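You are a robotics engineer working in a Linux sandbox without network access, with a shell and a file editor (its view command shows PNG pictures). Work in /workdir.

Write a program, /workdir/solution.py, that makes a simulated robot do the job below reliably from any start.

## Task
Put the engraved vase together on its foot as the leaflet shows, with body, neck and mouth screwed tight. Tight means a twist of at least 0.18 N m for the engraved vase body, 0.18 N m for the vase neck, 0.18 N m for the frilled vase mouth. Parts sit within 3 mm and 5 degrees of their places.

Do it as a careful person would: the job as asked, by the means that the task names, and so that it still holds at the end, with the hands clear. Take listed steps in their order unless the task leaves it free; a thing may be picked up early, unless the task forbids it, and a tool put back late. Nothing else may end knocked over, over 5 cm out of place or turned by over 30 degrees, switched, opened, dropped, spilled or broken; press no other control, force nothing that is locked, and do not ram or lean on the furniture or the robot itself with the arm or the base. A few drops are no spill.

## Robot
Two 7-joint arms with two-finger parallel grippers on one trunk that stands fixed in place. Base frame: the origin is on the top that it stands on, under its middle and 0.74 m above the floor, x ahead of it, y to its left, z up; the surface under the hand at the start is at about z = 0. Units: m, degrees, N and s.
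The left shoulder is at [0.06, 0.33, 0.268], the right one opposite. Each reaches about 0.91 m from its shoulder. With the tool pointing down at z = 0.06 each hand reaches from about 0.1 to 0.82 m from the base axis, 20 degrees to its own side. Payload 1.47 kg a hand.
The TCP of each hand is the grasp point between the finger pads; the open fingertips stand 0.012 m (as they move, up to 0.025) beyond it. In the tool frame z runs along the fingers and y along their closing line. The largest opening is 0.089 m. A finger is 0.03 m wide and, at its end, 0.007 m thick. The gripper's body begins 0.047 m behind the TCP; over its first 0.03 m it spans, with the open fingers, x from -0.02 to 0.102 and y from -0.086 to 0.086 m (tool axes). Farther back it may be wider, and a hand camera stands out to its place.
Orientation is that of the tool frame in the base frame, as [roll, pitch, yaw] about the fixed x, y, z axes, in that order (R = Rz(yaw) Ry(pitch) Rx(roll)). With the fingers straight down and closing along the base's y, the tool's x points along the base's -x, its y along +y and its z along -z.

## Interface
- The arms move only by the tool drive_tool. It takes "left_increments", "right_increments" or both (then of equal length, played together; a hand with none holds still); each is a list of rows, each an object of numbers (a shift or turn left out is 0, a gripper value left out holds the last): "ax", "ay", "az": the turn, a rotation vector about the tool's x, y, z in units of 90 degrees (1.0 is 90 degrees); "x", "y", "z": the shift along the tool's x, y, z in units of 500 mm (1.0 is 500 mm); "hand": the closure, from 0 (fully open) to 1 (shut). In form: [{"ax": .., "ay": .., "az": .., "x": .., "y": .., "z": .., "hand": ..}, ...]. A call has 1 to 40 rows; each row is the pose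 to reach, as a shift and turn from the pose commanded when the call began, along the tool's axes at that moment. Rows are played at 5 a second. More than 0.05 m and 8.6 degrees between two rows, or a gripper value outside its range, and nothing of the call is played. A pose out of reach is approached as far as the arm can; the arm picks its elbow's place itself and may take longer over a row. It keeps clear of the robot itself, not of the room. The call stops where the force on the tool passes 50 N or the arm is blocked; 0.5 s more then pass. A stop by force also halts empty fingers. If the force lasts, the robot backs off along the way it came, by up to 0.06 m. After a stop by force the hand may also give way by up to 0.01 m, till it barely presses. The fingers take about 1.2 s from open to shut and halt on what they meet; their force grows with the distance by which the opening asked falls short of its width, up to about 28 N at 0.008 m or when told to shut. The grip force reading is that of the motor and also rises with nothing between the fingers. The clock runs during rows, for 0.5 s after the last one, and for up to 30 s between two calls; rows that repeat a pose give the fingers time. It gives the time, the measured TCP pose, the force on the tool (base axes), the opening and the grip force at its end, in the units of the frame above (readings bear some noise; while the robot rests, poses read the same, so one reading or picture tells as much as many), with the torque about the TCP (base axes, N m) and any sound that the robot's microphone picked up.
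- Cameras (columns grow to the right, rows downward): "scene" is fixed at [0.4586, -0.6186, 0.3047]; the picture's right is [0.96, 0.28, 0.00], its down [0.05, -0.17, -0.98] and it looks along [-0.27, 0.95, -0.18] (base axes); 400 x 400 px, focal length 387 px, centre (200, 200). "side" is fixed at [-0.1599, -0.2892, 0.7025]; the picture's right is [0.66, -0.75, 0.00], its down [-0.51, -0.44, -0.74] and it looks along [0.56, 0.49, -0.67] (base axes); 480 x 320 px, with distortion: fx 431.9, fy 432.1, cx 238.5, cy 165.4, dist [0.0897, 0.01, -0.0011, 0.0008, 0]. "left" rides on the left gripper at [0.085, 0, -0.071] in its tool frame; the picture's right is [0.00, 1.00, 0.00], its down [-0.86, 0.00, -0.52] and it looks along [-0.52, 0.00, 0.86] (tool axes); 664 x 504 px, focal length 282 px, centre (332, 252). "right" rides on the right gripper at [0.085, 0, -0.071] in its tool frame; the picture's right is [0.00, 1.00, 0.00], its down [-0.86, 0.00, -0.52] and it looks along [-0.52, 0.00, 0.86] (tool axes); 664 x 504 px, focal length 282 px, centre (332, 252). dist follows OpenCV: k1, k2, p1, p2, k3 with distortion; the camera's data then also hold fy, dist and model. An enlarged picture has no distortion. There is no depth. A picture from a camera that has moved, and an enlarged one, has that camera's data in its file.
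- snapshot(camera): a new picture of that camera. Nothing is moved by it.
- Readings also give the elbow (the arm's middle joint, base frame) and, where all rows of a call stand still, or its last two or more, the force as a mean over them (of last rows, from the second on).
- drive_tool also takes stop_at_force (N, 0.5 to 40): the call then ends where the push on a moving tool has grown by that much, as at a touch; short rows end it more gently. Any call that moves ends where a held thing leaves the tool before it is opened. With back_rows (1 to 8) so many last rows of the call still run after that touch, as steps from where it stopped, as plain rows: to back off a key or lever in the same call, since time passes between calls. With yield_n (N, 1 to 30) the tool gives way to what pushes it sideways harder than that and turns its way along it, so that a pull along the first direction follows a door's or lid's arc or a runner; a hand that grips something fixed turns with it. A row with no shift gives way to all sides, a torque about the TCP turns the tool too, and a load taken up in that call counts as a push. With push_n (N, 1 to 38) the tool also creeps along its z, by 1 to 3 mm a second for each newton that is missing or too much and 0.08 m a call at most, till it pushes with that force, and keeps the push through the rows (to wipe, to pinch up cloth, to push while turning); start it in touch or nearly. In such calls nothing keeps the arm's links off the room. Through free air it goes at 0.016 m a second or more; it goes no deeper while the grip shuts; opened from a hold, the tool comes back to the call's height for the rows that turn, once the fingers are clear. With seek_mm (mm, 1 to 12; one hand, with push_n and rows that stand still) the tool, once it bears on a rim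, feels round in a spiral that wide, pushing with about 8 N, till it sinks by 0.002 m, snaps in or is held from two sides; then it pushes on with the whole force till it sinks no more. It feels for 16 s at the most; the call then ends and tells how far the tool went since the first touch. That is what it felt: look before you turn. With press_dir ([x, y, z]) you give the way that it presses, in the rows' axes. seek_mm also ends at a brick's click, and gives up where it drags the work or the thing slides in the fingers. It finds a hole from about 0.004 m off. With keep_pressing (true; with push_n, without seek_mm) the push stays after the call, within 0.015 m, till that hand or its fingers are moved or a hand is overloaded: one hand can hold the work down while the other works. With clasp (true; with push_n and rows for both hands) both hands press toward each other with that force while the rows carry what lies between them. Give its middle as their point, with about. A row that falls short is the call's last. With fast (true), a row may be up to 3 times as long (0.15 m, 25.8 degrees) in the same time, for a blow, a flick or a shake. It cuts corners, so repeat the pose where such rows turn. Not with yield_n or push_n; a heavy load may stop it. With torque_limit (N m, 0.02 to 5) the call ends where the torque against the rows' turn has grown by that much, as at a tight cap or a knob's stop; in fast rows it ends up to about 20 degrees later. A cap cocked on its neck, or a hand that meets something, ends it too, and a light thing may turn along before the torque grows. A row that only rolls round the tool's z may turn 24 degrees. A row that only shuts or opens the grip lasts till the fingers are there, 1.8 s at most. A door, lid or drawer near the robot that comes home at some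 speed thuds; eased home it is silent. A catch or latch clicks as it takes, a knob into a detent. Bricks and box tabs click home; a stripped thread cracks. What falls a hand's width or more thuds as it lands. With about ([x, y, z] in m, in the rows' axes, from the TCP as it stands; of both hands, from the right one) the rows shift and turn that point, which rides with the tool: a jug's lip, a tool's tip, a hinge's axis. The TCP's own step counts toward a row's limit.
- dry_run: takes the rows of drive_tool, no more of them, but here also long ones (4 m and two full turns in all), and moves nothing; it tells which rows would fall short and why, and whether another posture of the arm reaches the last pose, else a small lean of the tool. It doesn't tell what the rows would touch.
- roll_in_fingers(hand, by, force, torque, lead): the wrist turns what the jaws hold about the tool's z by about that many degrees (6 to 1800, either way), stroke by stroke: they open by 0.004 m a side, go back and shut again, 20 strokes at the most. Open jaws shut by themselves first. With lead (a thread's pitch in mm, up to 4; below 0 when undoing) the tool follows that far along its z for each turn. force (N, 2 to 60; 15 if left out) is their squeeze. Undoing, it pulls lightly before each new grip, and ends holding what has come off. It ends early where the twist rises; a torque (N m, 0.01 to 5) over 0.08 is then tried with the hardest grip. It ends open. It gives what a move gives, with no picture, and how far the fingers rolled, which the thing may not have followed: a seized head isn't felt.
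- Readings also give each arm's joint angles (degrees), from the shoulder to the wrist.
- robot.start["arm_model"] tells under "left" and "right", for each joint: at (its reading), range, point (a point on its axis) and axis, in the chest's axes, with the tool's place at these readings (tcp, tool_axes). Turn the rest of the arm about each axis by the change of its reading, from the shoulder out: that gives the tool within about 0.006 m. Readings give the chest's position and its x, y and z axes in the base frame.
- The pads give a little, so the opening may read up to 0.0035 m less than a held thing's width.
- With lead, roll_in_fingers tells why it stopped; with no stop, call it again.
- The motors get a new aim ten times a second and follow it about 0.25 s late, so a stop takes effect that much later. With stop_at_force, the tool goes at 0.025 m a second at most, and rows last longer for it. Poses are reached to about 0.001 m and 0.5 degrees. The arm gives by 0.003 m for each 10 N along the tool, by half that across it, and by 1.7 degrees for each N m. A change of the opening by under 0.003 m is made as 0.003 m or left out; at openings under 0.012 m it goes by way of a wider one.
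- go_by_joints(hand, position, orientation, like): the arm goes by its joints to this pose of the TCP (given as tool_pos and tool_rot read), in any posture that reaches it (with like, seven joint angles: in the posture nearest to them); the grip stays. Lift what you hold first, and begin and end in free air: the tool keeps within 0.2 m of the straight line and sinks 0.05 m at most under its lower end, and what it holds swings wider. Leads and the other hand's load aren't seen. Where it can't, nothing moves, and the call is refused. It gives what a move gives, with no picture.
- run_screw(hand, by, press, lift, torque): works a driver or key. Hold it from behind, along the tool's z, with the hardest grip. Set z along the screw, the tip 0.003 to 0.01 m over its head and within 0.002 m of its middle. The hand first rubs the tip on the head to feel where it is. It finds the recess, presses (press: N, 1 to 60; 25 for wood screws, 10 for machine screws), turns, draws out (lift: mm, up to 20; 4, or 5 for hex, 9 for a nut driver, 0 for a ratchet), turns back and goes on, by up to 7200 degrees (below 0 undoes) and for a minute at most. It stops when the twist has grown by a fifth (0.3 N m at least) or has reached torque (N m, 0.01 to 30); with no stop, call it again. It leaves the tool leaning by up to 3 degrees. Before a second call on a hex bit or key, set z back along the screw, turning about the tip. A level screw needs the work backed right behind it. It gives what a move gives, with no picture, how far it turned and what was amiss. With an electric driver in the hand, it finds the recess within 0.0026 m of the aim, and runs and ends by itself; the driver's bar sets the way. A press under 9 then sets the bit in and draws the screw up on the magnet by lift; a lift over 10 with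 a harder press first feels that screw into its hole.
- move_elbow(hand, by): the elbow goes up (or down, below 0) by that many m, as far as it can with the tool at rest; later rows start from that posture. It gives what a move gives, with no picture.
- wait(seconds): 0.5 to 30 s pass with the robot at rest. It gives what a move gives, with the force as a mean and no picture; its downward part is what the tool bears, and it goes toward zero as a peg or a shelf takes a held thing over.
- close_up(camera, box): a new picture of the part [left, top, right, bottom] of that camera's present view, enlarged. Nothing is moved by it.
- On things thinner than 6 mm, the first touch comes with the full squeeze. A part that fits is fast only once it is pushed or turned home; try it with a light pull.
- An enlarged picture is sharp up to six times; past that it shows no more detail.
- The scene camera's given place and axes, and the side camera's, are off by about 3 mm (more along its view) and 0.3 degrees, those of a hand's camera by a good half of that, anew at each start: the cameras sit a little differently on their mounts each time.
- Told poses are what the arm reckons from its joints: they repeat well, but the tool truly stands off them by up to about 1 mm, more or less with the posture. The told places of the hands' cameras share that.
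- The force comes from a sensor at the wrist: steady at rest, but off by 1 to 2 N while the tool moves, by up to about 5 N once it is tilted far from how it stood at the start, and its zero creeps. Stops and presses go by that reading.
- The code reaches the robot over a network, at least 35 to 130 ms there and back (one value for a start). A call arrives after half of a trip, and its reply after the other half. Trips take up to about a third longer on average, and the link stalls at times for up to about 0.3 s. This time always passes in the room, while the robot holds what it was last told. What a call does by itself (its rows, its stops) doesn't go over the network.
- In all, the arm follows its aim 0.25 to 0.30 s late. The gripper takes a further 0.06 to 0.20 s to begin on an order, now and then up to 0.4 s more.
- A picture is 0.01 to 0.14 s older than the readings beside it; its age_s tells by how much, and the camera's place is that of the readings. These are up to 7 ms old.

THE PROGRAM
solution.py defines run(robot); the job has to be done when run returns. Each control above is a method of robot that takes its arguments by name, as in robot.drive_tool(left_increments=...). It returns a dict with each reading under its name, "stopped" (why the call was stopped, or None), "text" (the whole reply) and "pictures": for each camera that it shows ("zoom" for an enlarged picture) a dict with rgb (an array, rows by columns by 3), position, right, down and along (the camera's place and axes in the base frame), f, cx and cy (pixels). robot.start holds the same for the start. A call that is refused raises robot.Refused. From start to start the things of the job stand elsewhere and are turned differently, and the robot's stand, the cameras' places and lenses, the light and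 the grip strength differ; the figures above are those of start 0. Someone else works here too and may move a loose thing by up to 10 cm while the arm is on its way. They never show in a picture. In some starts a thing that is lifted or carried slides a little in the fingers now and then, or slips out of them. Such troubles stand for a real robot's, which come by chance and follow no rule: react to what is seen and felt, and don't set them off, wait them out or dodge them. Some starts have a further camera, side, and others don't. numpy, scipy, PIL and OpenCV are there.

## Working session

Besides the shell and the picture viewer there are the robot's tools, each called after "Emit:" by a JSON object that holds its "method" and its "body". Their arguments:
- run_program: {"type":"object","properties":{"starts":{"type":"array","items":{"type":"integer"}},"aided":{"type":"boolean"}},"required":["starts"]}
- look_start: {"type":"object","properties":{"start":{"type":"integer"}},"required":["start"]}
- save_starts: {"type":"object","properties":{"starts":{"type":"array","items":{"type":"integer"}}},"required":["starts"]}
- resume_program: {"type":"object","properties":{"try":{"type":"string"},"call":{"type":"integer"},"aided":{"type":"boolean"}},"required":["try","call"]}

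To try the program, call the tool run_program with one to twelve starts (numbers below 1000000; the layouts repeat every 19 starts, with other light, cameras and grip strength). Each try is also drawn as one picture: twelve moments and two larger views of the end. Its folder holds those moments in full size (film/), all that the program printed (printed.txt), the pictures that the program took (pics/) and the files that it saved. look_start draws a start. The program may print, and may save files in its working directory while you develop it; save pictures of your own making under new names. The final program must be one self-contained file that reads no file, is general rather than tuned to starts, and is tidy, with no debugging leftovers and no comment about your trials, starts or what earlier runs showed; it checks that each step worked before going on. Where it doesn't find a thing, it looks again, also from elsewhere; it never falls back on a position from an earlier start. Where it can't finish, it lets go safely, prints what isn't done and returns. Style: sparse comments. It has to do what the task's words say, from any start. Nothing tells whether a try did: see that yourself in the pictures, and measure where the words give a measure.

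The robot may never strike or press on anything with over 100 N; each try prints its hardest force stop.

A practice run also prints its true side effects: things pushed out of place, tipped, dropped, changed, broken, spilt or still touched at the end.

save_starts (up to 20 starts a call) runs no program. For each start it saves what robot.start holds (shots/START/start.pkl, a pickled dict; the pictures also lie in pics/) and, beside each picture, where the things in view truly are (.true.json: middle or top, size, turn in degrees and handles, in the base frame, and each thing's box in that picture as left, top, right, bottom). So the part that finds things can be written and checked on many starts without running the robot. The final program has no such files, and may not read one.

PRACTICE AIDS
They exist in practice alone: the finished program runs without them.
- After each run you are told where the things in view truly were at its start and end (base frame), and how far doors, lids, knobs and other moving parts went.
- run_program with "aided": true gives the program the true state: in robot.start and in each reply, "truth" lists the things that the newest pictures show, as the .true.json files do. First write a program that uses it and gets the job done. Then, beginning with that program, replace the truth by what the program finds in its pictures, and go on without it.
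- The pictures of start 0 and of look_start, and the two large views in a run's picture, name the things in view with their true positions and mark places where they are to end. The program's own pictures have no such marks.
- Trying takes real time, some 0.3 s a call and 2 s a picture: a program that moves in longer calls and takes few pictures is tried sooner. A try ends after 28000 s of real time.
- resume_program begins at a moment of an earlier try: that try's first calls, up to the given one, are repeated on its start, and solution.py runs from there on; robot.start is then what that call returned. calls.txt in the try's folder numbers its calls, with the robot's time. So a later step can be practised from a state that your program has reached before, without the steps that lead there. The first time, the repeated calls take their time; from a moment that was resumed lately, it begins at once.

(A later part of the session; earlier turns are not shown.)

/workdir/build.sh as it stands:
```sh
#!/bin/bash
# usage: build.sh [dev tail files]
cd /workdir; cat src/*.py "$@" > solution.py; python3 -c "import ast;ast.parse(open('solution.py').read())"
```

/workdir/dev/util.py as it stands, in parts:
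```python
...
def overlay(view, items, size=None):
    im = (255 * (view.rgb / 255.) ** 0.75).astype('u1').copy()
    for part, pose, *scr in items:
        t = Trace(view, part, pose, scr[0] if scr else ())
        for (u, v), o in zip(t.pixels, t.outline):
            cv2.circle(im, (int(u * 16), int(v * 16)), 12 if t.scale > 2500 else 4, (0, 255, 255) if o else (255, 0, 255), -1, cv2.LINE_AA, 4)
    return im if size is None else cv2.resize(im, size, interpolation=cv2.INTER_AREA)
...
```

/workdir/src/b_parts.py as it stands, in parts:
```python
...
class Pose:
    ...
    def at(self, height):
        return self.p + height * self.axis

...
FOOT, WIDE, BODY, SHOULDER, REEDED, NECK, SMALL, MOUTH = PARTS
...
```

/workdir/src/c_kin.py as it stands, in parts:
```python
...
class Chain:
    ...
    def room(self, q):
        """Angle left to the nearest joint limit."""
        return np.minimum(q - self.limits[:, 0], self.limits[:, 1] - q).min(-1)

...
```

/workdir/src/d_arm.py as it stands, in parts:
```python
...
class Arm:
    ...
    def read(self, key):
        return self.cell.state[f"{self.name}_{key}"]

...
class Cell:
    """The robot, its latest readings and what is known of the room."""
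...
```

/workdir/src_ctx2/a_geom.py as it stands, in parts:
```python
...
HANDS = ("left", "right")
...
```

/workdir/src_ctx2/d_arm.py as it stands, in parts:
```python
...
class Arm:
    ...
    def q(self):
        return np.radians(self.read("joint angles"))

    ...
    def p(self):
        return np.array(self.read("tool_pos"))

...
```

```bash
cd /workdir && cat > dev/log.py <<'E'
import time, traceback
_L = open('log.txt', 'w'); _S = dict(cell=None, fits=[], n=0, depth=0, calls=0)
def log(*a):
    c = _S['cell']; print(f"{c.state['time'] if c else 0:7.1f} #{_S['calls']}", '  ' * _S['depth'], *a, file=_L, flush=True)
def mm(v): return np.round(np.asarray(v) * 1000, 1)
_call = Cell.call
def _logged(self, control, **k):
    _S['cell'] = self; _S['calls'] += 1
    try: r = _call(self, control, **k)
    except Trouble as t:
        log('CALL', control, 'raised', t); raise
    h = k.get('hand') or next((x for x in HANDS if x + '_increments' in k), None)
    if h:
        a = self.arms[h]; o = {x: (np.round(y, 4).tolist()) for x, y in k.items() if 'increments' not in x and x not in ('hand', 'position', 'like', 'orientation', 'about')}
        rows = k.get(h + '_increments'); last = ''
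        if rows: last = f"n{len(rows)} d={mm([rows[-1].get(x,0)/2 for x in 'xyz'])} az={rows[-1].get('az',0)*90:.1f}" + (f" w={(1-rows[-1]['hand'])*88.8:.0f}" if 'hand' in rows[-1] else '')
        extra = [l[:150] for l in r['text'].split('\n') if l and not l.startswith(('left_', 'right_', 'chest', 'time', 'left joints', 'right joints', 'stopped in row', 'truth'))]
        log('.', h[0], control[:5], last, o or '', '->', mm(a.p), a.read('tool_rot'), f"j7={a.wound:.0f} F={a.read('force')} T={a.read('wrist_torque')} w={a.width*1000:.1f} g={a.read('gripper_force')}", (r['stopped'] or '')[:90], extra or '')
        if extra and any(w in ' '.join(extra) for w in ('crack', 'thud')): print('SOUND', self.state['time'], extra)
    return r
Cell.call = _logged
_fit = fit
def fit(views, part, pose, prior, reach=0.002, screens=()):
    r = _fit(views, part, pose, prior, reach, screens); _S['fits'].append((views, part, r[0], r[1], screens)); return r
def _truth(part):
    c = _S['cell']; name = FOOT.name if part.name == 'vase' else part.name
    t = [t for t in c.state.get('truth', []) if t['name'] == name]
    return (t[0]['centre'], t[0]['yaw'], t[0]['tilt']) if t else ''
def _desc(x):
    return x.name if hasattr(x, 'name') else f"({mm(x.p)} {np.round(x.axis,3)})" if isinstance(x, Pose) else '' if isinstance(x, (list, Cell, dict, View)) else str(x)[:60]
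def _wrap(name, pictures=False):
    f = globals()[name]
    def g(*a, **k):
        if pictures: _S['fits'] = []
        else: log('>', name, *[_desc(x) for x in a])
        _S['depth'] += 1; r = None
        try:
            r = f(*a, **k); return r
        except Exception as e:
            if not getattr(e, 'seen', 0):
                e.seen = 1; log('!!', name, repr(e), '' if isinstance(e, Trouble) else traceback.format_exc())
            raise
        finally:
            _S['depth'] -= 1
            if pictures and _S['fits']:
                views, part, pose, score, scr = max(_S['fits'], key=lambda x: x[3]); _S['n'] += 1
                log(f"[{_S['n']}]", name, part.name, _desc(pose), [round(x[3], 2) for x in _S['fits']], 'centre', mm(pose.at(part.height / 2)), 'true', _truth(part), 'in hand ' + _desc(a[0].in_hand) if name == 'look_in_hand' else '')
                ims = [overlay(v, [(part, pose, scr.get(v, ()) if isinstance(scr, dict) else scr)]) for v in views]
                cv2.imwrite(f"n{_S['n']:03d}.jpg", np.hstack(ims)[:, :, ::-1], [cv2.IMWRITE_JPEG_QUALITY, 80])
            elif name in ('screw_home',): log('<', name, r); print(a[1].name[-5:], 'twist', r and round(r, 2), end='; ')
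            elif name == 'scan' and r is not None: log('<', {p.name[:10]: mm(q.at(p.height / 2))[:2].tolist() for p, q in r.items()}, np.round(_S['cell'].room.leaflet[0], 3))
            elif name == 'calibrate': log('<', mm(a[0].eye.mount[:3]), np.degrees(a[0].eye.mount[3:]).round(2))
    globals()[name] = g
for _n in 'survey scan calibrate pick put_down shift fetch site_foot lower_on_stud put_on tighten screw_home bear_down recover lay_aside look_round'.split(): _wrap(_n)
for _n in 'look_at look_in_hand look_down hold_body'.split(): _wrap(_n, True)
E
./build.sh dev/util.py dev/log.py
```

```text
(no output)
```

Emit:
{"method": "run_program", "body": {"starts": [0,4], "aided": true}}

```text
start 0: the program ran to its end; ended at 287 s after 230 calls; force stops 0; side effects: none; picture: runs/018_start0/film.png
truly, at the start (base frame, m): vase foot middle [0.256, -0.067, 0.019], turned 98.0 degrees; wide bead ring middle [0.121, 0.248, 0.006], turned 90.0 degrees; vase shoulder middle [0.296, 0.34, 0.013], turned 130.0 degrees; reeded bead ring middle [0.276, 0.194, 0.005], turned 73.0 degrees; small bead ring middle [0.306, 0.016, 0.006], turned 123.0 degrees; engraved vase body middle [0.416, 0.21, 0.025], turned 34.0 degrees; vase neck middle [0.448, 0.091, 0.013], turned -27.0 degrees; frilled vase mouth middle [0.375, 0.458, 0.02], turned 12.0 degrees; leaflet middle [0.657, 0.269, 0.133], turned -95.0 degrees
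truly, at the end (base frame, m): vase foot middle [0.256, -0.067, 0.019], turned 98.0 degrees; wide bead ring middle [0.12, 0.194, 0.006], turned 130.0 degrees; vase shoulder middle [0.296, 0.34, 0.013], turned 130.0 degrees; reeded bead ring middle [0.276, 0.194, 0.005], turned 73.0 degrees; small bead ring middle [0.306, 0.016, 0.006], turned 123.0 degrees; engraved vase body middle [0.416, 0.21, 0.025], turned 34.0 degrees; vase neck middle [0.448, 0.091, 0.013], turned -27.0 degrees; frilled vase mouth middle [0.375, 0.458, 0.02], turned 12.0 degrees; dented tin middle [0.325, -1.0, 0.024], turned -90.0 degrees; polished show vase middle [0.705, 0.81, 0.201], turned -90.0 degrees
Trouble: go_by_joints was refused: it found no way there; nothing moved
Trouble: go_by_joints was refused: it found no way there; nothing moved
Trouble: go_by_joints was refused: it found no way there; nothing moved
Trouble: go_by_joints was refused: it found no way there; nothing moved
Trouble: go_by_joints was refused: it found no way there; nothing moved
Trouble: go_by_joints was refused: it found no way there; nothing moved
Trouble: go_by_joints was refused: it found no way there; nothing moved
Trouble: go_by_joints was refused: it found no way there; nothing moved
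Not done: put on the wide bead ring; put on the engraved vase body; screw the engraved vase body tight; put on the vase shoulder; put on the reeded bead ring; put on the vase neck; screw the vase neck tight; put on the small bead ring; put on the frilled vase mouth; screw the frilled vase mouth tight

start 4: the program ran to its end; ended at 4711 s after 3070 calls; force stops 0; side effects: none; picture: runs/018_start4/film.png
truly, at the start (base frame, m): vase foot middle [0.406, 0.163, 0.019], turned 0.0 degrees; wide bead ring middle [0.322, 0.102, 0.006], turned 58.0 degrees; vase shoulder middle [0.461, -0.074, 0.013], turned -170.0 degrees; reeded bead ring middle [0.293, -0.063, 0.005], turned -68.0 degrees; small bead ring middle [0.257, -0.2, 0.006], turned -127.0 degrees; engraved vase body middle [0.342, 0.312, 0.025], turned 151.0 degrees; vase neck middle [0.139, 0.058, 0.013], turned -154.0 degrees; frilled vase mouth middle [0.291, 0.458, 0.02], turned -44.0 degrees; leaflet middle [0.667, 0.238, 0.133], turned -94.0 degrees
truly, at the end (base frame, m): vase foot middle [0.382, 0.249, 0.019], turned -81.0 degrees; wide bead ring middle [0.381, 0.25, 0.022], turned 51.0 degrees; vase shoulder middle [0.382, 0.249, 0.149], turned -89.0 degrees; reeded bead ring middle [0.382, 0.25, 0.166], turned 12.0 degrees; small bead ring middle [0.257, -0.2, 0.006], turned -127.0 degrees; engraved vase body middle [0.382, 0.249, 0.105], turned -107.0 degrees; vase neck middle [0.382, 0.249, 0.195], turned 138.0 degrees; frilled vase mouth middle [0.291, 0.458, 0.02], turned -44.0 degrees; polished show vase middle [0.705, 0.71, 0.201], turned -90.0 degrees
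 body twist 0.04; Trouble: the engraved vase body took a twist of only 0.04 N m
 body twist 0.04; Trouble: the engraved vase body took a twist of only 0.04 N m
 body twist 0.04; Trouble: the engraved vase body took a twist of only 0.04 N m
 body twist 0.03; Trouble: the engraved vase body took a twist of only 0.03 N m
 body twist 0.33; solution.py:1464: UserWarning: Gimbal lock detected. Setting third angle to zero since it is not possible to uniquely determine all angles.
  choice = arm.take_up(ways, alone=False)
 neck twist 0; Trouble: the vase neck took a twist of only 0.00 N m
Trouble: the vase is not where it was
 neck twist 0.04; Trouble: the vase neck took a twist of only 0.04 N m
Trouble: the hand did not get hold of the vase's body
Trouble: the hand did not get hold of the vase's body
Trouble: the vase is not where it was
 neck twist 0.06; Trouble: the vase neck took a twist of only 0.06 N m
 neck twist 0.06; Trouble: the vase neck took a twist of only 0.06 N m
Not done: screw the vase neck tight; put on the small bead ring; put on the frilled vase mouth; screw the frilled vase mouth tight
```

```bash
cd /workdir
grep -v '^ *[0-9.]* #[0-9]* *\. ' runs/018_start0/log.txt | cut -c1-250 | head -50; grep -n -B6 'raised' runs/018_start0/log.txt | cut -c1-250 | head -30
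```

```text
    0.0 #0  > look_round  vase foot
    0.0 #0    > survey   
    8.8 #4      > scan left  
    8.8 #13      < {'reeded bea': [277.5, 193.0], 'wide bead ': [121.9, 247.2], 'small bead': [305.7, 13.9], 'vase neck': [449.4, 88.5], 'engraved v': [418.5, 208.4], 'vase foot': [257.0, -67.8], 'vase shoul': [297.0, 339.5], 'frilled va': [377.2, 45
    8.8 #13    > calibrate left
   36.1 #16      [1] look_at reeded bead ring ([278.6 194.2   2.6] [-0.     0.003  1.   ]) [0.88] centre [278.6 194.2   7.3] true ([0.276, 0.194, 0.005], 73.0, 0) 
   50.0 #31    < [-0.4 -0.6  2.4] [-0.04 -0.03 -0.01]
   50.0 #31    > calibrate right
   64.5 #39      [2] look_at reeded bead ring ([275.6 193.2   0.7] [ 0.001 -0.001  1.   ]) [0.88] centre [275.6 193.2   5.4] true ([0.276, 0.194, 0.005], 73.0, 0) 
   81.8 #54    < [-0.9 -0.6  0.1] [0.1  0.04 0.  ]
   81.8 #54  > put_on  wide bead ring
   81.8 #54    > site_foot 
   81.8 #54    > fetch  wide bead ring 
   81.8 #54      > shift  wide bead ring 
   81.8 #54        > pick right wide bead ring 
   91.0 #58          [3] look_at wide bead ring ([121.5 246.5   0. ] [-0.002  0.002  1.   ]) [0.81] centre [121.5 246.5   5.5] true ([0.121, 0.248, 0.006], 90.0, 0) 
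   98.8 #64          [4] look_in_hand wide bead ring ([136.4 233.5  45.5] [-0.001  0.003  1.   ]) [0.89, 0.9, 0.9] centre [136.4 233.5  51. ] true ([0.136, 0.235, 0.051], 90.0, 0) in hand ([13.  -0.9 27.5] [-0.501 -0.003 -0.865])
   98.8 #64        > put_down right 
  101.0 #66          [5] look_in_hand wide bead ring ([154.9 193.   61.6] [0.    0.001 1.   ]) [0.92, 0.92, 0.92] centre [154.9 193.   67.1] true ([0.155, 0.194, 0.067], 130.0, 0) in hand ([13.  -0.9 27.5] [-0.5   -0.003 -0.866])
  112.0 #72      > pick right wide bead ring 
  113.0 #74        CALL go_by_joints raised go_by_joints was refused: it found no way there; nothing moved
  113.0 #75        CALL go_by_joints raised go_by_joints was refused: it found no way there; nothing moved
  113.0 #76        CALL go_by_joints raised go_by_joints was refused: it found no way there; nothing moved
  113.0 #77        CALL go_by_joints raised go_by_joints was refused: it found no way there; nothing moved
  113.0 #78        CALL go_by_joints raised go_by_joints was refused: it found no way there; nothing moved
  113.0 #79        CALL go_by_joints raised go_by_joints was refused: it found no way there; nothing moved
  113.0 #79        !! pick NoWay('go_by_joints was refused: it found no way there; nothing moved') 
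  113.0 #79  > recover  wide bead ring <function _wrap.<locals>.g at 0x7f8fcf09e5c0> go_by_joints was refused: it found no way there; nothing mov
  113.0 #79    > survey   
  125.8 #85      > scan left  
  125.8 #90      < {'vase foot': [257.0, -67.8], 'reeded bea': [277.5, 193.0], 'vase shoul': [297.0, 339.5], 'frilled va': [377.2, 456.9], 'vase neck': [449.4, 88.5], 'engraved v': [418.5, 208.4], 'small bead': [305.4, 15.4], 'wide bead ': [120.1, 19
  125.8 #90  > put_on  wide bead ring
  125.8 #90    > site_foot 
  125.8 #90    > fetch  wide bead ring 
  125.8 #90      > pick right wide bead ring 
  141.2 #96        CALL go_by_joints raised go_by_joints was refused: it found no way there; nothing moved
  141.2 #97        CALL go_by_joints raised go_by_joints was refused: it found no way there; nothing moved
  141.2 #98        CALL go_by_joints raised go_by_joints was refused: it found no way there; nothing moved
  141.2 #99        CALL go_by_joints raised go_by_joints was refused: it found no way there; nothing moved
  141.2 #100        CALL go_by_joints raised go_by_joints was refused: it found no way there; nothing moved
  141.2 #101        CALL go_by_joints raised go_by_joints was refused: it found no way there; nothing moved
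  141.2 #101        !! pick NoWay('go_by_joints was refused: it found no way there; nothing moved') 
  141.2 #101  > recover  wide bead ring <function _wrap.<locals>.g at 0x7f8fcf09e5c0> go_by_joints was refused: it found no way there; nothing mov
  141.2 #101    > survey   
  151.4 #106      > scan left  
  151.4 #110      < {'wide bead ': [120.1, 194.5], 'vase foot': [257.0, -67.8], 'reeded bea': [277.5, 193.0], 'vase shoul': [297.0, 339.5], 'frilled va': [377.2, 456.9], 'vase neck': [449.4, 88.5], 'engraved v': [418.5, 208.4], 'small bead': [305.2, 
  151.4 #110  > put_on  wide bead ring
  151.4 #110    > site_foot 
  151.4 #110    > fetch  wide bead ring 
  151.4 #110      > pick right wide bead ring 
61-  108.0 #69          . r drive n15 d=[4.2 0.1 7.8] az=0.0 {'stop_at_force': 3} -> [122.6 193.9  30.2] [-179.8, 30.0, 0.3] j7=50 F=[-0.6, -1.2, 0.6] T=[0.18, -0.08, -0.1] w=45.6 g=28.1 stopped in row 13 (right hand): the force on the tool changed b
62-  109.3 #70          . r drive n7 d=[ 1.9 -0.1  3.4] az=0.0 {'stop_at_force': 3} -> [122.6 193.9  30.2] [-179.8, 30.0, 0.3] j7=50 F=[-0.6, -1.0, 0.6] T=[0.18, -0.09, -0.1] w=45.6 g=27.9 stopped in row 4 (right hand): the force on the tool changed 
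63-  110.8 #71          . r drive n1 d=[0. 0. 0.] az=0.0 w=68  -> [122.6 193.9  30.2] [-179.8, 30.0, 0.3] j7=50 F=[-0.4, -1.4, 0.2] T=[0.18, -0.08, -0.1] w=68.0 g=0.2  
64-  112.0 #72          . r drive n3 d=[  0.  -0. -80.] az=0.0  -> [162.2 193.7  99.5] [-179.8, 30.0, 0.3] j7=52 F=[-0.4, -1.4, 0.2] T=[0.19, -0.05, -0.11] w=68.0 g=0.1  
65-  112.0 #72      > pick right wide bead ring 
66-  113.0 #73        . r drive n1 d=[0. 0. 0.] az=0.0 w=68  -> [162.2 193.7  99.6] [-179.8, 30.0, 0.3] j7=52 F=[-0.3, -1.3, 0.0] T=[0.17, -0.04, -0.09] w=68.0 g=0.0  
67:  113.0 #74        CALL go_by_joints raised go_by_joints was refused: it found no way there; nothing moved
68:  113.0 #75        CALL go_by_joints raised go_by_joints was refused: it found no way there; nothing moved
69:  113.0 #76        CALL go_by_joints raised go_by_joints was refused: it found no way there; nothing moved
70:  113.0 #77        CALL go_by_joints raised go_by_joints was refused: it found no way there; nothing moved
71:  113.0 #78        CALL go_by_joints raised go_by_joints was refused: it found no way there; nothing moved
72:  113.0 #79        CALL go_by_joints raised go_by_joints was refused: it found no way there; nothing moved
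--
86-  125.8 #90      > pick right wide bead ring 
87-  131.2 #91        . r drive n1 d=[0. 0. 0.] az=0.0 w=68  -> [ 306.8 -681.4  267.9] [180.0, -15.0, -54.8] j7=0 F=[0.6, 0.3, -0.1] T=[-0.05, 0.08, -0.03] w=68.0 g=0.0  
88-  133.8 #92        . l go_by   -> [466.6 382.4 354.2] [178.6, -10.8, 26.8] j7=-21 F=[0.0, -0.1, 0.0] T=[0.03, 0.01, -0.01] w=88.8 g=0.1  
89-  136.3 #93        . l go_by   -> [307.1 681.8 267.8] [179.9, -15.1, 54.8] j7=-0 F=[0.1, -0.1, -0.2] T=[0.03, 0.01, -0.01] w=88.8 g=0.1  
90-  138.5 #94        . r go_by   -> [ 441.5 -309.8  166.9] [177.4, 4.5, -11.1] j7=15 F=[0.0, -0.7, -0.4] T=[0.12, 0.02, -0.02] w=68.0 g=0.0  
91-  141.2 #95        . r go_by   -> [212.3 -54.7  93.3] [166.8, 21.2, 30.6] j7=30 F=[0.6, -0.5, 0.3] T=[0.11, 0.07, -0.06] w=68.0 g=0.1  
92:  141.2 #96        CALL go_by_joints raised go_by_joints was refused: it found no way there; nothing moved
93:  141.2 #97        CALL go_by_joints raised go_by_joints was refused: it found no way there; nothing moved
94:  141.2 #98        CALL go_by_joints raised go_by_joints was refused: it found no way there; nothing moved
95:  141.2 #99        CALL go_by_joints raised go_by_joints was refused: it found no way there; nothing moved
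96:  141.2 #100        CALL go_by_joints raised go_by_joints was refused: it found no way there; nothing moved
97:  141.2 #101        CALL go_by_joints raised go_by_joints was refused: it found no way there; nothing moved
--
111-  156.3 #111        . r drive n1 d=[0. 0. 0.] az=0.0 w=68  -> [ 306.6 -681.   268.1] [179.9, -14.7, -54.9] j7=1 F=[0.6, 0.1, -0.1] T=[-0.02, 0.09, -0.03] w=68.0 g=0.0  
112-  158.9 #112        . l go_by   -> [466.4 382.6 353.7] [178.5, -10.6, 26.7] j7=-21 F=[0.0, -0.1, 0.0] T=[0.02, 0.01, -0.01] w=88.8 g=0.1  
113-  161.4 #113        . l go_by   -> [307.  681.9 268. ] [179.7, -15.0, 55.0] j7=-0 F=[0.3, -0.1, 0.0] T=[0.02, 0.04, -0.01] w=88.8 g=0.0  
114-  163.1 #114        . r go_by   -> [ 313.4 -478.   217.5] [-178.7, 25.4, -60.5] j7=22 F=[-0.5, -1.0, -0.8] T=[0.19, -0.04, -0.05] w=68.0 g=0.1  
```

```bash
cd /workdir && grep -n -v '^ *[0-9.]* #[0-9]* *\. ' runs/018_start4/log.txt | grep -v bear_down | cut -c1-230 | sed 's/   */ /g' | head -70
```

```text
1: 0.0 #0 > look_round vase foot
2: 0.0 #0 > survey 
6: 8.7 #4 > scan left 
7: 8.7 #13 < {'reeded bea': [294.9, -63.3], 'vase neck': [141.6, 56.9], 'vase foot': [407.0, 161.4], 'wide bead ': [323.1, 100.8], 'small bead': [258.5, -199.5], 'engraved v': [342.7, 310.3], 'vase shoul': [462.3, -74.5], 
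8: 8.7 #13 > calibrate left
11: 35.2 #16 [1] look_at reeded bead ring ([294.6 -64.5 -2.2] [0. 0.001 1. ]) [0.85] centre [294.6 -64.5 2.5] true ([0.293, -0.063, 0.005], -68.0, 0) 
21: 48.0 #31 < [-0.6 0.9 -2.7] [ 0.09 -0.09 -0.05]
22: 48.0 #31 > calibrate right
29: 58.8 #38 [2] look_at reeded bead ring ([295.3 -62.8 -0.8] [ 0. -0.002 1. ]) [0.89] centre [295.3 -62.8 4. ] true ([0.293, -0.063, 0.005], -68.0, 0) 
39: 73.8 #53 < [ 0.9 1.1 -0.9] [0.21 0.01 0.01]
40: 73.8 #53 > put_on wide bead ring
41: 73.8 #53 > site_foot 
42: 73.8 #53 > fetch wide bead ring 
43: 73.8 #53 > pick right wide bead ring 
46: 78.3 #56 [3] look_at wide bead ring ([322.7 101.8 -0.4] [ 0. -0.002 1. ]) [0.77] centre [322.7 101.8 5.1] true ([0.322, 0.102, 0.006], 58.0, 0) 
52: 85.6 #62 [4] look_in_hand wide bead ring ([321.8 101. 59.7] [ 0.003 -0.004 1. ]) [0.88, 0.87, 0.88] centre [321.9 100.9 65.2] true ([0.321, 0.101, 0.065], 58.0, 0) in hand ([ 0.5 -0.3 24.2] [-0.006 -0.001 -1. 
54: 87.9 #63 > lower_on_stud right
57: 91.3 #67 [5] look_down vase foot ([406.3 162.8 -0. ] [ 0.002 -0.001 1. ]) [0.61, 0.61, 0.61] centre [406.3 162.8 19. ] true ([0.406, 0.163, 0.019], 0.0, 0) 
58: 91.3 #68 [6] look_in_hand wide bead ring ([406.3 160.8 88.5] [0.002 0.001 1. ]) [0.86, 0.86, 0.86] centre [406.3 160.8 94. ] true ([0.406, 0.161, 0.094], 131.0, 0) in hand ([ 0.4 -0.3 24.3] [-0.006 -0.001 -1. ])
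67: 108.3 #78 [7] look_down wide bead ring ([405.5 162.2 15.9] [-0.008 0.001 1. ]) [0.45, 0.42, 0.45] centre [405.5 162.2 21.4] true ([0.405, 0.162, 0.022], 132.0, 0) 
68: 108.3 #78 > put_on engraved vase body
69: 108.3 #78 > fetch engraved vase body 
70: 108.3 #78 > shift engraved vase body 
71: 108.3 #78 > pick left engraved vase body 
77: 119.4 #84 [8] look_at engraved vase body ([288.7 255.6 17.4] [0.688 0.719 0.097]) [0.51] centre [342.3 311.7 25. ] true ([0.342, 0.312, 0.025], 151.0, 85) 
83: 128.0 #90 [9] look_in_hand engraved vase body ([304.6 272.1 68.6] [0.686 0.718 0.114]) [0.36, 0.48, 0.56] centre [358.2 328.1 77.4] true ([0.358, 0.329, 0.078], 154.0, 84) in hand ([-51.6 0.1 55. ] [ 0.754 0.00
84: 128.0 #90 > put_down left 
87: 134.8 #93 [10] look_in_hand engraved vase body ([431.9 300.2 47.1] [ 0.002 -0.008 1. ]) [0.67, 0.68, 0.68] centre [432. 299.5 125.1] true ([0.431, 0.299, 0.126], -78.0, 0) in hand ([-51.3 0.1 55.2] [ 0.751 0
94: 146.6 #99 > pick left engraved vase body 
98: 151.6 #103 [11] look_at engraved vase body ([404.6 345.8 -0.8] [-0. -0.001 1. ]) [0.42] centre [404.6 345.7 77.2] true ([0.404, 0.345, 0.078], -78.0, 0) 
104: 159.3 #109 [12] look_in_hand engraved vase body ([404.5 345.6 59.8] [ 0.002 -0.002 1. ]) [0.61, 0.55, 0.61] centre [404.6 345.4 137.8] true ([0.404, 0.345, 0.139], -78.0, 0) in hand ([ -1.7 -0.3 118.7] [-0.001 0
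106: 162.0 #110 > lower_on_stud left
109: 165.7 #114 [13] look_down vase ([406.7 162.7 0.4] [-0.013 -0.009 1. ]) [0.56, 0.56, 0.56] centre [406.4 162.6 19.4] true ([0.406, 0.162, 0.019], 0.0, 0) 
110: 165.7 #115 [14] look_in_hand engraved vase body ([405.9 161.3 87.2] [0.007 0.001 1. ]) [0.58, 0.59, 0.59] centre [406.5 161.4 165.2] true ([0.405, 0.162, 0.166], -21.0, 0) in hand ([ -1.7 -0.2 118.8] [-0.001 0.007 
120: 185.3 #126 [15] look_down engraved vase body ([406.7 160.1 29.7] [ 0.001 -0.001 1. ]) [0.5, 0.38, 0.5] centre [406.7 160. 107.7] true ([0.406, 0.16, 0.108], 51.0, 0) 
121: 185.3 #126 > tighten engraved vase body
126: 192.4 #132 [16] look_down engraved vase body ([406.6 160.4 29.9] [ 0.002 -0.002 1. ]) [0.33, 0.36, 0.51] centre [406.8 160.2 107.9] true ([0.406, 0.16, 0.108], 51.0, 0) 
130: 200.1 #135 > screw_home left engraved vase body <<run_path>.Grip object at 0x7fd5268c4e50> [-0.6 -0.3 -0.1 0. ]
227: 444.6 #214 < screw_home 0.04
231: 448.2 #217 !! tighten Trouble('the engraved vase body took a twist of only 0.04 N m') 
232: 448.2 #217 > recover engraved vase body <function _wrap.<locals>.g at 0x7fd526882660> the engraved vase body took a twist of only 0.04 N m
233: 448.2 #217 > survey 
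235: 449.6 #219 > scan left 
236: 449.6 #220 < {'small bead': [258.5, -199.5], 'frilled va': [292.3, 455.2], 'reeded bea': [294.9, -63.3], 'vase shoul': [462.3, -74.5], 'vase neck': [141.7, 58.2]} [0.57 0.246 0. ]
237: 449.6 #220 > tighten engraved vase body
242: 458.3 #226 [17] look_down engraved vase body ([405. 162. 29.8] [ 0.001 -0.002 1. ]) [0.46, 0.46, 0.46] centre [405.1 161.9 107.8] true ([0.404, 0.162, 0.108], -43.0, 0) 
246: 466.3 #229 > screw_home left engraved vase body <<run_path>.Grip object at 0x7fd5268c4fa0> [-0.5 -0.1 0. 0.01]
333: 686.6 #298 < screw_home 0.04
337: 690.7 #301 !! tighten Trouble('the engraved vase body took a twist of only 0.04 N m') 
338: 690.7 #301 > recover engraved vase body <function _wrap.<locals>.g at 0x7fd526882660> the engraved vase body took a twist of only 0.04 N m
339: 690.7 #301 > survey 
341: 692.0 #303 > scan left 
342: 692.0 #303 < {'vase neck': [141.7, 58.2], 'small bead': [258.5, -199.5], 'frilled va': [292.3, 455.2], 'reeded bea': [294.9, -63.3], 'vase shoul': [462.3, -74.5]} [0.572 0.246 0. ]
343: 692.0 #303 > tighten engraved vase body
348: 700.4 #309 [18] look_down engraved vase body ([404.4 164.1 29.1] [ 0. -0.002 1. ]) [0.5, 0.5, 0.5] centre [404.4 164. 107.1] true ([0.404, 0.164, 0.108], -124.0, 0) 
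352: 708.1 #312 > screw_home left engraved vase body <<run_path>.Grip object at 0x7fd5268c5080> [-0.1 0. -0.3 0.01]
442: 957.7 #384 < screw_home 0.04
446: 961.5 #387 !! tighten Trouble('the engraved vase body took a twist of only 0.04 N m') 
447: 961.5 #387 > recover engraved vase body <function _wrap.<locals>.g at 0x7fd526882660> the engraved vase body took a twist of only 0.04 N m
448: 961.5 #387 > survey 
450: 962.9 #389 > scan left 
451: 962.9 #390 < {'vase neck': [141.7, 58.2], 'frilled va': [292.3, 455.2], 'reeded bea': [294.9, -63.3], 'vase shoul': [462.3, -74.5], 'small bead': [259.0, -199.0]} [0.572 0.246 0. ]
452: 962.9 #390 > tighten engraved vase body
457: 969.9 #396 [19] look_down engraved vase body ([402.2 166.6 29. ] [-0. -0.002 1. ]) [0.49, 0.49, 0.49] centre [402.2 166.5 107. ] true ([0.401, 0.166, 0.107], 156.0, 0) 
461: 977.4 #399 > screw_home left engraved vase body <<run_path>.Grip object at 0x7fd5268c4b40> [ 0.1 -0.5 0.2 0.02]
591: 1253.9 #510 < screw_home 0.030000000000000002
595: 1257.7 #513 !! tighten Trouble('the engraved vase body took a twist of only 0.03 N m') 
596: 1257.7 #513 > recover engraved vase body <function _wrap.<locals>.g at 0x7fd526882660> the engraved vase body took a twist of only 0.03 N m
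597: 1257.7 #513 > survey 
599: 1259.0 #515 > scan left 
```

```bash
cd /workdir && sed -n '111,119p;127,160p' runs/018_start4/log.txt | cut -c1-260 | sed 's/   */ /g'; ls -la --time-style=full-iso runs/018_start4/{log.txt,n001.jpg,n016.jpg,n017.jpg,n018.jpg,solution.py} runs/018_start0/log.txt
```

```text
 168.8 #116 . l drive n2 d=[ 1.8 0.3 36. ] az=0.0 -> [404.9 164.5 170.1] [179.6, 0.1, 117.0] j7=-142 F=[-0.1, 0.0, -2.1] T=[0.01, -0.01, 0.0] w=57.2 g=27.8 
 169.5 #117 . l drive n1 d=[-0.6 -0.4 9.3] az=0.0 -> [405.1 163.2 160.5] [179.6, 0.0, 117.0] j7=-142 F=[0.0, -0.1, -2.3] T=[0.01, 0.0, -0.01] w=57.2 g=27.5 
 173.1 #118 . l drive n16 d=[ 0.7 -0. 15.2] az=0.0 {'stop_at_force': 4} -> [405. 163.3 149.7] [179.7, 0.1, 117.0] j7=-142 F=[0.2, -0.4, -2.1] T=[-0.04, -0.02, 0.0] w=57.2 g=28.5 stopped in row 15 (left hand): the force on the tool changed by as much as
 174.5 #119 . l drive n5 d=[0.5 0.1 4.4] az=0.0 {'stop_at_force': 4} -> [404.7 163.9 149.7] [179.7, 0.0, 117.0] j7=-142 F=[0.1, -0.6, -2.0] T=[-0.04, -0.01, 0.01] w=57.2 g=27.7 stopped in row 4 (left hand): the force on the tool changed by as much as was
 178.1 #120 . l drive n15 d=[0. 0. 0.] az=287.2 {'push_n': 4} -> [403.3 160.8 148.9] [-179.8, 0.8, -170.2] j7=140 F=[1.2, -2.2, 1.7] T=[-0.16, -0.09, 0.02] w=57.2 g=28.3 
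 179.8 #121 . l drive n1 d=[0. 0. 0.] az=0.0 w=79 -> [402.9 160.9 148.9] [-179.8, 0.8, -170.3] j7=140 F=[-0.3, 0.1, 0.2] T=[-0.01, -0.04, 0.0] w=79.2 g=0.0 
 181.1 #122 . l drive n3 d=[ 0. -0. -79.2] az=0.0 -> [402.1 162. 226.8] [179.8, 0.7, -169.8] j7=139 F=[-0.4, -0.1, -0.2] T=[0.02, -0.05, 0.0] w=79.2 g=0.0 
 183.4 #123 . l drive n9 d=[0. 0. 0.] az=-173.8 -> [402.9 162. 226.8] [-179.8, -0.3, 4.1] j7=-29 F=[-0.2, -0.1, -0.4] T=[0.01, -0.04, 0.0] w=79.2 g=0.1 
 185.3 #125 . l drive n6 d=[0. 0. 0.] az=-116.4 -> [402.9 161.8 226.6] [179.7, 0.1, 120.4] j7=-141 F=[-0.1, 0.1, -0.2] T=[0.0, -0.02, 0.0] w=79.2 g=0.0 
 194.8 #133 . l drive n1 d=[-0.5 1.4 -0. ] az=-0.0 w=79 -> [407.9 160. 206.1] [-179.9, 0.1, 117.6] j7=-143 F=[-0.4, 0.0, 0.0] T=[0.0, -0.07, 0.0] w=80.0 g=0.1 
 198.8 #134 . l drive n17 d=[ 0.7 0. 64.2] az=0.0 {'stop_at_force': 5} -> [408.2 160.9 141.6] [-179.8, 0.1, 117.6] j7=-143 F=[-0.6, -0.3, -0.1] T=[0.04, -0.09, 0.0] w=80.0 g=0.0 
 200.1 #135 . l drive n1 d=[0. 0. 0.] az=0.0 w=45 -> [407.9 160.8 141.9] [-179.8, 0.1, 117.6] j7=-143 F=[-1.7, -0.8, 0.6] T=[0.0, -0.02, 0.0] w=56.8 g=27.8 
 200.1 #135 > screw_home left engraved vase body <<run_path>.Grip object at 0x7fd5268c4e50> [-0.6 -0.3 -0.1 0. ]
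 205.5 #136 . l drive n24 d=[0. 0. 0.] az=287.6 {'push_n': 6} -> [409.3 160.3 140.3] [-180.0, 0.6, -169.9] j7=141 F=[0.9, -1.3, 5.8] T=[0.09, 0.04, 0.02] w=56.8 g=27.9 
 206.9 #137 . l drive n1 d=[0. 0. 0.] az=0.0 w=69 -> [409.4 160.4 140.2] [-180.0, 0.5, -170.0] j7=141 F=[-0.2, -0.1, 0.0] T=[0.02, -0.03, 0.0] w=69.2 g=0.0 
 210.5 #138 . l drive n15 d=[0. 0. 0.] az=-286.4 -> [409. 161. 139.9] [179.8, 0.3, 116.6] j7=-141 F=[1.1, 1.3, 5.2] T=[-0.09, 0.03, 0.01] w=69.2 g=0.0 
 212.3 #139 . l drive n1 d=[0. 0. 0.] az=0.0 w=45 -> [409.6 160.6 139.9] [179.7, 0.0, 116.5] j7=-141 F=[0.5, 1.0, 4.9] T=[-0.07, 0.05, 0.0] w=56.8 g=28.1 
 217.7 #140 . l drive n24 d=[0. 0. 0.] az=285.9 {'push_n': 6} -> [408.9 160. 138.8] [-179.9, 0.2, -169.3] j7=142 F=[0.9, -1.4, 6.1] T=[0.08, -0.04, 0.02] w=56.8 g=27.6 
 219.2 #141 . l drive n1 d=[0. 0. 0.] az=0.0 w=69 -> [408.8 160. 138.7] [-180.0, 0.2, -169.1] j7=142 F=[-0.1, 0.2, 0.1] T=[-0.03, -0.01, 0.0] w=69.6 g=0.0 
 222.8 #142 . l drive n15 d=[0. 0. 0.] az=-286.8 -> [410.3 160.3 139.7] [179.5, 0.0, 117.5] j7=-141 F=[-1.0, 0.4, 8.8] T=[-0.03, -0.07, -0.04] w=70.0 g=0.0 
 224.0 #143 . l drive n1 d=[0. 0. 0.] az=0.0 w=45 -> [409.1 159.5 139.9] [179.9, 0.3, 117.1] j7=-140 F=[-1.9, -1.4, 9.0] T=[-0.05, 0.05, 0.01] w=56.8 g=27.7 
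 225.1 #144 . l drive n2 d=[0. 0. 0.] az=18.1 {'push_n': 6} -> [409.2 159.4 139.8] [179.8, -0.1, 99.3] j7=-123 F=[-1.4, -0.5, 5.7] T=[-0.1, 0.08, 0.03] w=56.8 g=27.4 
 225.1 #144 > bear_down left 30 [-0.6 -0.3 -0.1]
 225.8 #145 . l drive n1 d=[-0. -0.1 1.5] az=0.0 -> [409.1 159.5 139.8] [179.8, 0.0, 99.3] j7=-123 F=[-0.8, -0.3, 8.7] T=[-0.08, 0.15, 0.0] w=56.8 g=27.9 
 226.6 #146 . l drive n1 d=[-0.1 0. 1.5] az=0.0 -> [409.3 159.2 139.8] [179.8, -0.1, 99.2] j7=-123 F=[-2.5, 1.9, 11.0] T=[-0.08, 0.17, -0.05] w=56.8 g=27.7 
 227.4 #147 . l drive n1 d=[ 0.6 -0.3 1.5] az=-0.1 -> [409.3 159.3 139.7] [179.8, -0.1, 99.2] j7=-123 F=[-4.0, 0.4, 15.2] T=[-0.01, 0.19, 0.01] w=56.8 g=27.5 
 228.2 #148 . l drive n1 d=[ 0.3 -0.6 1.5] az=-0.1 -> [409.4 159.5 139.7] [179.8, 0.0, 99.2] j7=-123 F=[-3.9, -0.2, 16.8] T=[-0.04, 0.26, 0.0] w=56.8 g=27.7 
 229.0 #149 . l drive n1 d=[ 0. -0.7 1.5] az=-0.1 -> [409.4 159.4 139.7] [179.8, 0.0, 99.2] j7=-123 F=[-3.9, 0.8, 20.3] T=[0.03, 0.32, -0.01] w=56.8 g=27.8 
 229.7 #150 . l drive n1 d=[ 0.3 -0.7 1.5] az=-0.1 -> [409.3 159.3 139.7] [179.7, -0.1, 99.2] j7=-123 F=[-2.8, 2.0, 21.8] T=[0.04, 0.34, -0.02] w=56.8 g=27.8 
 230.5 #151 . l drive n1 d=[ 0.5 -0.4 1.5] az=-0.1 -> [409.4 159.3 139.6] [179.7, 0.0, 99.8] j7=-124 F=[-3.7, 1.4, 25.4] T=[-0.04, 0.4, -0.04] w=56.8 g=28.3 
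 231.3 #152 . l drive n1 d=[ 0.5 -0.6 1.3] az=0.5 -> [409.4 159.4 139.6] [179.7, 0.0, 99.4] j7=-123 F=[-1.9, 0.5, 25.7] T=[0.06, 0.27, 0.03] w=56.8 g=27.4 
 232.1 #153 . l drive n1 d=[ 0.2 -0.4 1.3] az=0.1 -> [409.4 159.4 139.6] [179.7, 0.0, 99.4] j7=-123 F=[-2.7, 0.5, 27.9] T=[0.08, 0.31, 0.02] w=56.8 g=28.2 
 232.8 #154 . l drive n1 d=[ 0.2 -0.5 0.6] az=0.1 -> [409.6 159.2 139.6] [179.7, -0.1, 99.1] j7=-123 F=[-3.9, 1.5, 30.0] T=[-0.1, 0.27, 0.02] w=56.8 g=27.6 
 233.6 #155 . l drive n1 d=[ 0.6 -0.8 -0. ] az=-0.2 -> [409.4 159.3 139.6] [179.7, 0.0, 99.1] j7=-123 F=[-0.8, 0.3, 28.5] T=[-0.11, 0.23, 0.01] w=56.8 g=28.4 
 246.2 #156 . l drive n40 d=[0. 0. 0.3] az=80.0 {'torque_limit': 0.06} -> [409.2 159.3 139.1] [179.7, -0.2, 19.5] j7=-44 F=[1.5, 0.6, 27.5] T=[-0.11, 0.27, 0.02] w=56.8 g=28.1 
 246.2 #156 > bear_down left 30 [-0.6 -0.3 -0.1]
 247.0 #157 . l drive n1 d=[ 0.3 -0. 0.7] az=0.0 -> [409.2 159.3 139.1] [179.7, -0.2, 19.5] j7=-44 F=[1.5, 0.6, 27.4] T=[-0.09, 0.27, 0.01] w=56.8 g=28.1 
 247.8 #158 . l drive n1 d=[ 0.3 -0. 0.8] az=0.0 -> [409.3 159.3 139.1] [179.7, -0.2, 19.5] j7=-44 F=[-1.3, 0.5, 29.9] T=[-0.09, 0.31, 0.02] w=56.8 g=27.4 
 258.8 #159 . l drive n40 d=[0. 0. 0.3] az=80.0 {'torque_limit': 0.06} -> [408.8 159. 138.8] [180.0, -0.3, -60.4] j7=35 F=[1.6, -1.2, 28.4] T=[-0.1, 0.5, 0.02] w=56.8 g=27.9 
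 258.8 #159 > bear_down left 30 [-0.6 -0.3 -0.1]
 259.6 #160 . l drive n1 d=[ 0.3 -0.2 0.5] az=0.0 -> [409.1 158.9 138.7] [179.9, -0.2, -60.6] j7=35 F=[-1.9, 0.7, 32.1] T=[-0.08, 0.58, 0.03] w=56.8 g=27.6 
 260.3 #161 . l drive n1 d=[-0.5 0.3 -0. ] az=-0.2 -> [408.9 159. 138.7] [180.0, -0.3, -60.7] j7=36 F=[0.8, -0.1, 30.9] T=[-0.13, 0.57, 0.02] w=56.8 g=28.0 
 269.0 #162 . l drive n40 d=[0. 0. 0.3] az=80.0 {'torque_limit': 0.06} -> [408.8 159.3 138.5] [180.0, 0.0, -140.6] j7=114 F=[-0.2, -1.6, 30.6] T=[0.06, 0.46, 0.03] w=56.8 g=27.9 
-rw-r--r-- 1 agent agent  29906 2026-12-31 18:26:53.433717819 +0000 runs/018_start0/log.txt
-rw-r--r-- 1 agent agent 681225 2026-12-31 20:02:03.989926536 +0000 runs/018_start4/log.txt
-rw-r--r-- 1 agent agent  25850 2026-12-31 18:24:05.823665432 +0000 runs/018_start4/n001.jpg
-rw-r--r-- 1 agent agent  71063 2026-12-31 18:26:04.784361531 +0000 runs/018_start4/n016.jpg
-rw-r--r-- 1 agent agent  70589 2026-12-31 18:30:04.439106687 +0000 runs/018_start4/n017.jpg
-rw-r--r-- 1 agent agent  70263 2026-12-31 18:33:25.601821557 +0000 runs/018_start4/n018.jpg
-rw-r--r-- 1 agent agent  83826 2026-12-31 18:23:24.342237105 +0000 runs/018_start4/solution.py
```

```bash
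cd /workdir && grep -n -v '^ *[0-9.]* #[0-9]* *\. ' runs/018_start4/log.txt | grep -v bear_down | cut -c1-210 | sed 's/   */ /g' | sed -n '71,135p' | grep -v 'survey\|scan\|< {'
```

```text
601: 1259.0 #515 > tighten engraved vase body
606: 1265.9 #521 [20] look_down engraved vase body ([398.6 172. 28.6] [ 0. -0.003 1. ]) [0.42, 0.42, 0.42] centre [398.6 171.7 106.6] true ([0.398, 0.172, 0.107], 76.0, 0) 
610: 1273.6 #524 > screw_home left engraved vase body <<run_path>.Grip object at 0x7fd5268c4e50> [ 0.1 -0.5 0.1 0.01]
1297: 1912.3 #1166 < screw_home 0.33
1303: 1920.0 #1173 [21] look_down engraved vase body ([392.9 184.8 26.7] [-0. -0.002 1. ]) [0.44, 0.22, 0.44] centre [392.9 184.6 104.7] true ([0.392, 0.185, 0.105], -66.0, 0) 
1304: 1920.0 #1173 > put_on vase shoulder
1305: 1920.0 #1173 > fetch vase shoulder 
1306: 1920.0 #1173 > pick left vase shoulder 
1310: 1925.9 #1177 [22] look_at vase shoulder ([461.6 -73.8 -0.6] [-0.001 0.001 1. ]) [0.73] centre [461.6 -73.8 11.8] true ([0.461, -0.074, 0.013], -170.0, 0) 
1316: 1933.4 #1183 [23] look_in_hand vase shoulder ([461.8 -73.1 59.7] [-0.017 -0.002 1. ]) [0.77, 0.78, 0.78] centre [461.6 -73.1 72.1] true ([0.461, -0.073, 0.072], -170.0, 0) in hand ([-1.6 0.5 
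1320: 1939.7 #1186 > lower_on_stud left
1323: 1943.1 #1190 [24] look_down vase ([392.8 184.8 -0.5] [ 0. -0.001 1. ]) [0.52, 0.52, 0.52] centre [392.8 184.7 91.1] true ([0.392, 0.185, 0.019], -35.0, 0) 
1324: 1943.1 #1191 [25] look_in_hand vase shoulder ([394. 184.3 232.8] [ 0.013 -0.013 1. ]) [0.78, 0.78, 0.78] centre [394.2 184.2 245.2] true ([0.393, 0.184, 0.245], -52.0, 0) in hand ([-1.5 0.5 27.4
1333: 1964.5 #1201 [26] look_down vase shoulder ([393. 184.8 137.6] [-0.002 -0.002 1. ]) [0.67, 0.67, 0.67] centre [393. 184.8 150. ] true ([0.392, 0.185, 0.149], -52.0, 0) 
1334: 1964.5 #1201 > put_on reeded bead ring
1335: 1964.5 #1201 > fetch reeded bead ring 
1336: 1964.5 #1201 > pick left reeded bead ring 
1340: 1970.4 #1205 [27] look_at reeded bead ring ([293.9 -63.2 -0.2] [ 0.001 -0.001 1. ]) [0.81] centre [293.9 -63.2 4.6] true ([0.293, -0.063, 0.005], -68.0, 0) 
1346: 1978.5 #1211 [28] look_in_hand reeded bead ring ([293.7 -63.2 60. ] [-0.002 -0.001 1. ]) [0.82, 0.73, 0.82] centre [293.7 -63.2 64.7] true ([0.293, -0.063, 0.065], -68.0, 0) in hand ([-1.7 0.
1348: 1980.9 #1212 > lower_on_stud left
1351: 1984.3 #1216 [29] look_down vase ([392.8 185.2 -1.3] [ 0.001 -0.003 1. ]) [0.53, 0.53, 0.53] centre [392.9 184.9 90.2] true ([0.392, 0.185, 0.019], -35.0, 0) 
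1352: 1984.3 #1217 [30] look_in_hand reeded bead ring ([394.3 183.8 232.9] [ 0. -0.001 1. ]) [0.86, 0.86, 0.86] centre [394.3 183.8 237.6] true ([0.393, 0.184, 0.238], 49.0, 0) in hand ([-1.7 0.5 26
1361: 2003.2 #1227 [31] look_down reeded bead ring ([393.1 185.6 161.9] [ 0.001 -0.001 1. ]) [0.73, 0.73, 0.73] centre [393.1 185.6 166.7] true ([0.392, 0.185, 0.166], 49.0, 0) 
1362: 2003.2 #1227 > put_on vase neck
1363: 2003.2 #1227 > fetch vase neck 
1364: 2003.2 #1227 > shift vase neck 
1365: 2003.2 #1227 > pick right vase neck 
1372: 2016.9 #1234 [32] look_at vase neck ([161.1 68.4 17.4] [-0.883 -0.437 -0.172]) [0.88] centre [139.5 57.7 13.2] true ([0.139, 0.058, 0.013], -154.0, 100) 
1374: 2018.6 #1236 [33] look_at vase neck ([161.1 68.5 17.2] [-0.883 -0.436 -0.172]) [0.87] centre [139.5 57.8 13. ] true ([0.139, 0.058, 0.013], -154.0, 100) 
1380: 2025.9 #1242 [34] look_in_hand vase neck ([160.6 67.1 77.2] [-0.891 -0.421 -0.172]) [0.81, 0.84, 0.84] centre [138.7 56.8 73. ] true ([0.139, 0.057, 0.073], -141.0, 100) in hand ([14.2 -0.4 1
1381: 2025.9 #1242 > put_down right 
1383: 2028.1 #1244 [35] look_in_hand vase neck ([171.9 83.2 86.8] [-0.26 -0.95 -0.174]) [0.88, 0.88, 0.88] centre [165.5 59.9 82.6] true ([0.165, 0.06, 0.083], -91.0, 100) in hand ([14.2 -0.4 14.
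1390: 2039.1 #1250 > shift vase neck 
1391: 2039.1 #1250 > pick left vase neck 
1400: 2055.4 #1259 [36] look_at vase neck ([167.9 84.1 17.3] [-0.209 -0.964 -0.166]) [0.84] centre [162.7 60.5 13.3] true ([0.162, 0.06, 0.013], -158.0, 100) 
1402: 2056.6 #1261 [37] look_at vase neck ([167.4 84. 17.5] [-0.209 -0.964 -0.166]) [0.84] centre [162.3 60.4 13.5] true ([0.162, 0.06, 0.013], -158.0, 100) 
1408: 2064.6 #1267 [38] look_in_hand vase neck ([162.8 67.7 73.6] [-0.192 -0.968 -0.162]) [0.86, 0.87, 0.87] centre [158.1 44. 69.6] true ([0.158, 0.044, 0.069], -157.0, 100) in hand ([-10.8 0.5
1409: 2064.6 #1267 > put_down left 
1412: 2070.7 #1270 [39] look_in_hand vase neck ([234.8 2.5 80.2] [-0.92 0.355 -0.167]) [0.83, 0.83, 0.83] centre [212.3 11.2 76.1] true ([0.212, 0.011, 0.076], 105.0, 100) in hand ([-10.7 0.5 
1419: 2081.2 #1276 > shift vase neck 
1420: 2081.2 #1276 > pick right vase neck 
1428: 2098.4 #1284 [40] look_at vase neck ([262. -9.2 16.8] [-0.917 0.365 -0.162]) [0.81] centre [239.5 -0.3 12.9] true ([0.239, -0.001, 0.013], 108.0, 99) 
1434: 2106.6 #1290 [41] look_in_hand vase neck ([240.9 -1.5 64.9] [-0.928 0.363 -0.084]) [0.45, 0.83, 0.83] centre [218.2 7.4 62.9] true ([0.218, 0.007, 0.063], 92.0, 95) in hand ([-14.6 -0.4 3
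1435: 2106.6 #1290 > put_down right 
1438: 2111.7 #1293 [42] look_in_hand vase neck ([298.3 0. 41.1] [0.004 0.001 1. ]) [0.95, 0.95, 0.95] centre [298.4 0. 65.6] true ([0.298, 0.0, 0.065], 11.0, 0) in hand ([-14.5 -0.4 34. ] [
1445: 2122.0 #1299 > pick left vase neck 
1455: 2138.0 #1309 [43] look_at vase neck ([240.2 -0.9 0.3] [-0.003 -0.001 1. ]) [0.82] centre [240.2 -0.9 24.8] true ([0.239, -0.001, 0.025], 11.0, 0) 
1461: 2146.1 #1315 [44] look_in_hand vase neck ([240.3 0.2 60.2] [-0.001 -0.001 1. ]) [0.91, 0.93, 0.93] centre [240.3 0.1 84.7] true ([0.24, 0.0, 0.085], 12.0, 0) in hand ([-1.4 0.4 38.3] [-0.
1463: 2149.5 #1316 > lower_on_stud left
1466: 2152.9 #1320 [45] look_down vase ([392.7 185.1 -1.3] [ 0.002 -0.002 1. ]) [0.46, 0.46, 0.46] centre [392.9 184.8 90.3] true ([0.392, 0.185, 0.019], -35.0, 0) 
1467: 2152.9 #1321 [46] look_in_hand vase neck ([393.7 185. 233.9] [0.006 0.005 1. ]) [0.89, 0.9, 0.9] centre [393.9 185.1 258.4] true ([0.393, 0.185, 0.258], -171.0, 0) in hand ([-1.3 0.4 38.2] [ 0.00
1477: 2173.7 #1332 [47] look_down vase neck ([396.5 186.4 174.3] [ 0. -0.002 1. ]) [0.81, 0.81, 0.81] centre [396.5 186.4 198.8] true ([0.396, 0.186, 0.198], -95.0, 0) 
1478: 2173.7 #1332 > tighten vase neck
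1489: 2199.7 #1343 [48] hold_body vase ([396. 186.4 -0.3] [ 0.002 -0.001 1. ]) [0.63] centre [396.2 186.3 110.6] true ([0.396, 0.186, 0.019], -47.0, 0) 
1492: 2203.8 #1347 [49] look_down vase neck ([396.7 186.1 173.6] [ 0. -0.002 1. ]) [0.73, 0.73, 0.73] centre [396.7 186.1 198.1] true ([0.396, 0.186, 0.198], -95.0, 0) 
1496: 2210.7 #1350 > screw_home left vase neck <<run_path>.Grip object at 0x7fd5268c50f0> [0.2 0.1 0. 0.03]
1897: 2743.8 #1750 < screw_home 0
1903: 2749.6 #1755 !! tighten Trouble('the vase neck took a twist of only 0.00 N m') 
1904: 2749.6 #1755 > recover vase neck <function _wrap.<locals>.g at 0x7fd526882660> the vase neck took a twist of only 0.00 N m
1913: 2762.2 #1761 > tighten vase neck
1921: 2780.6 #1769 !! hold_body VaseGone('the vase is not where it was') 
```

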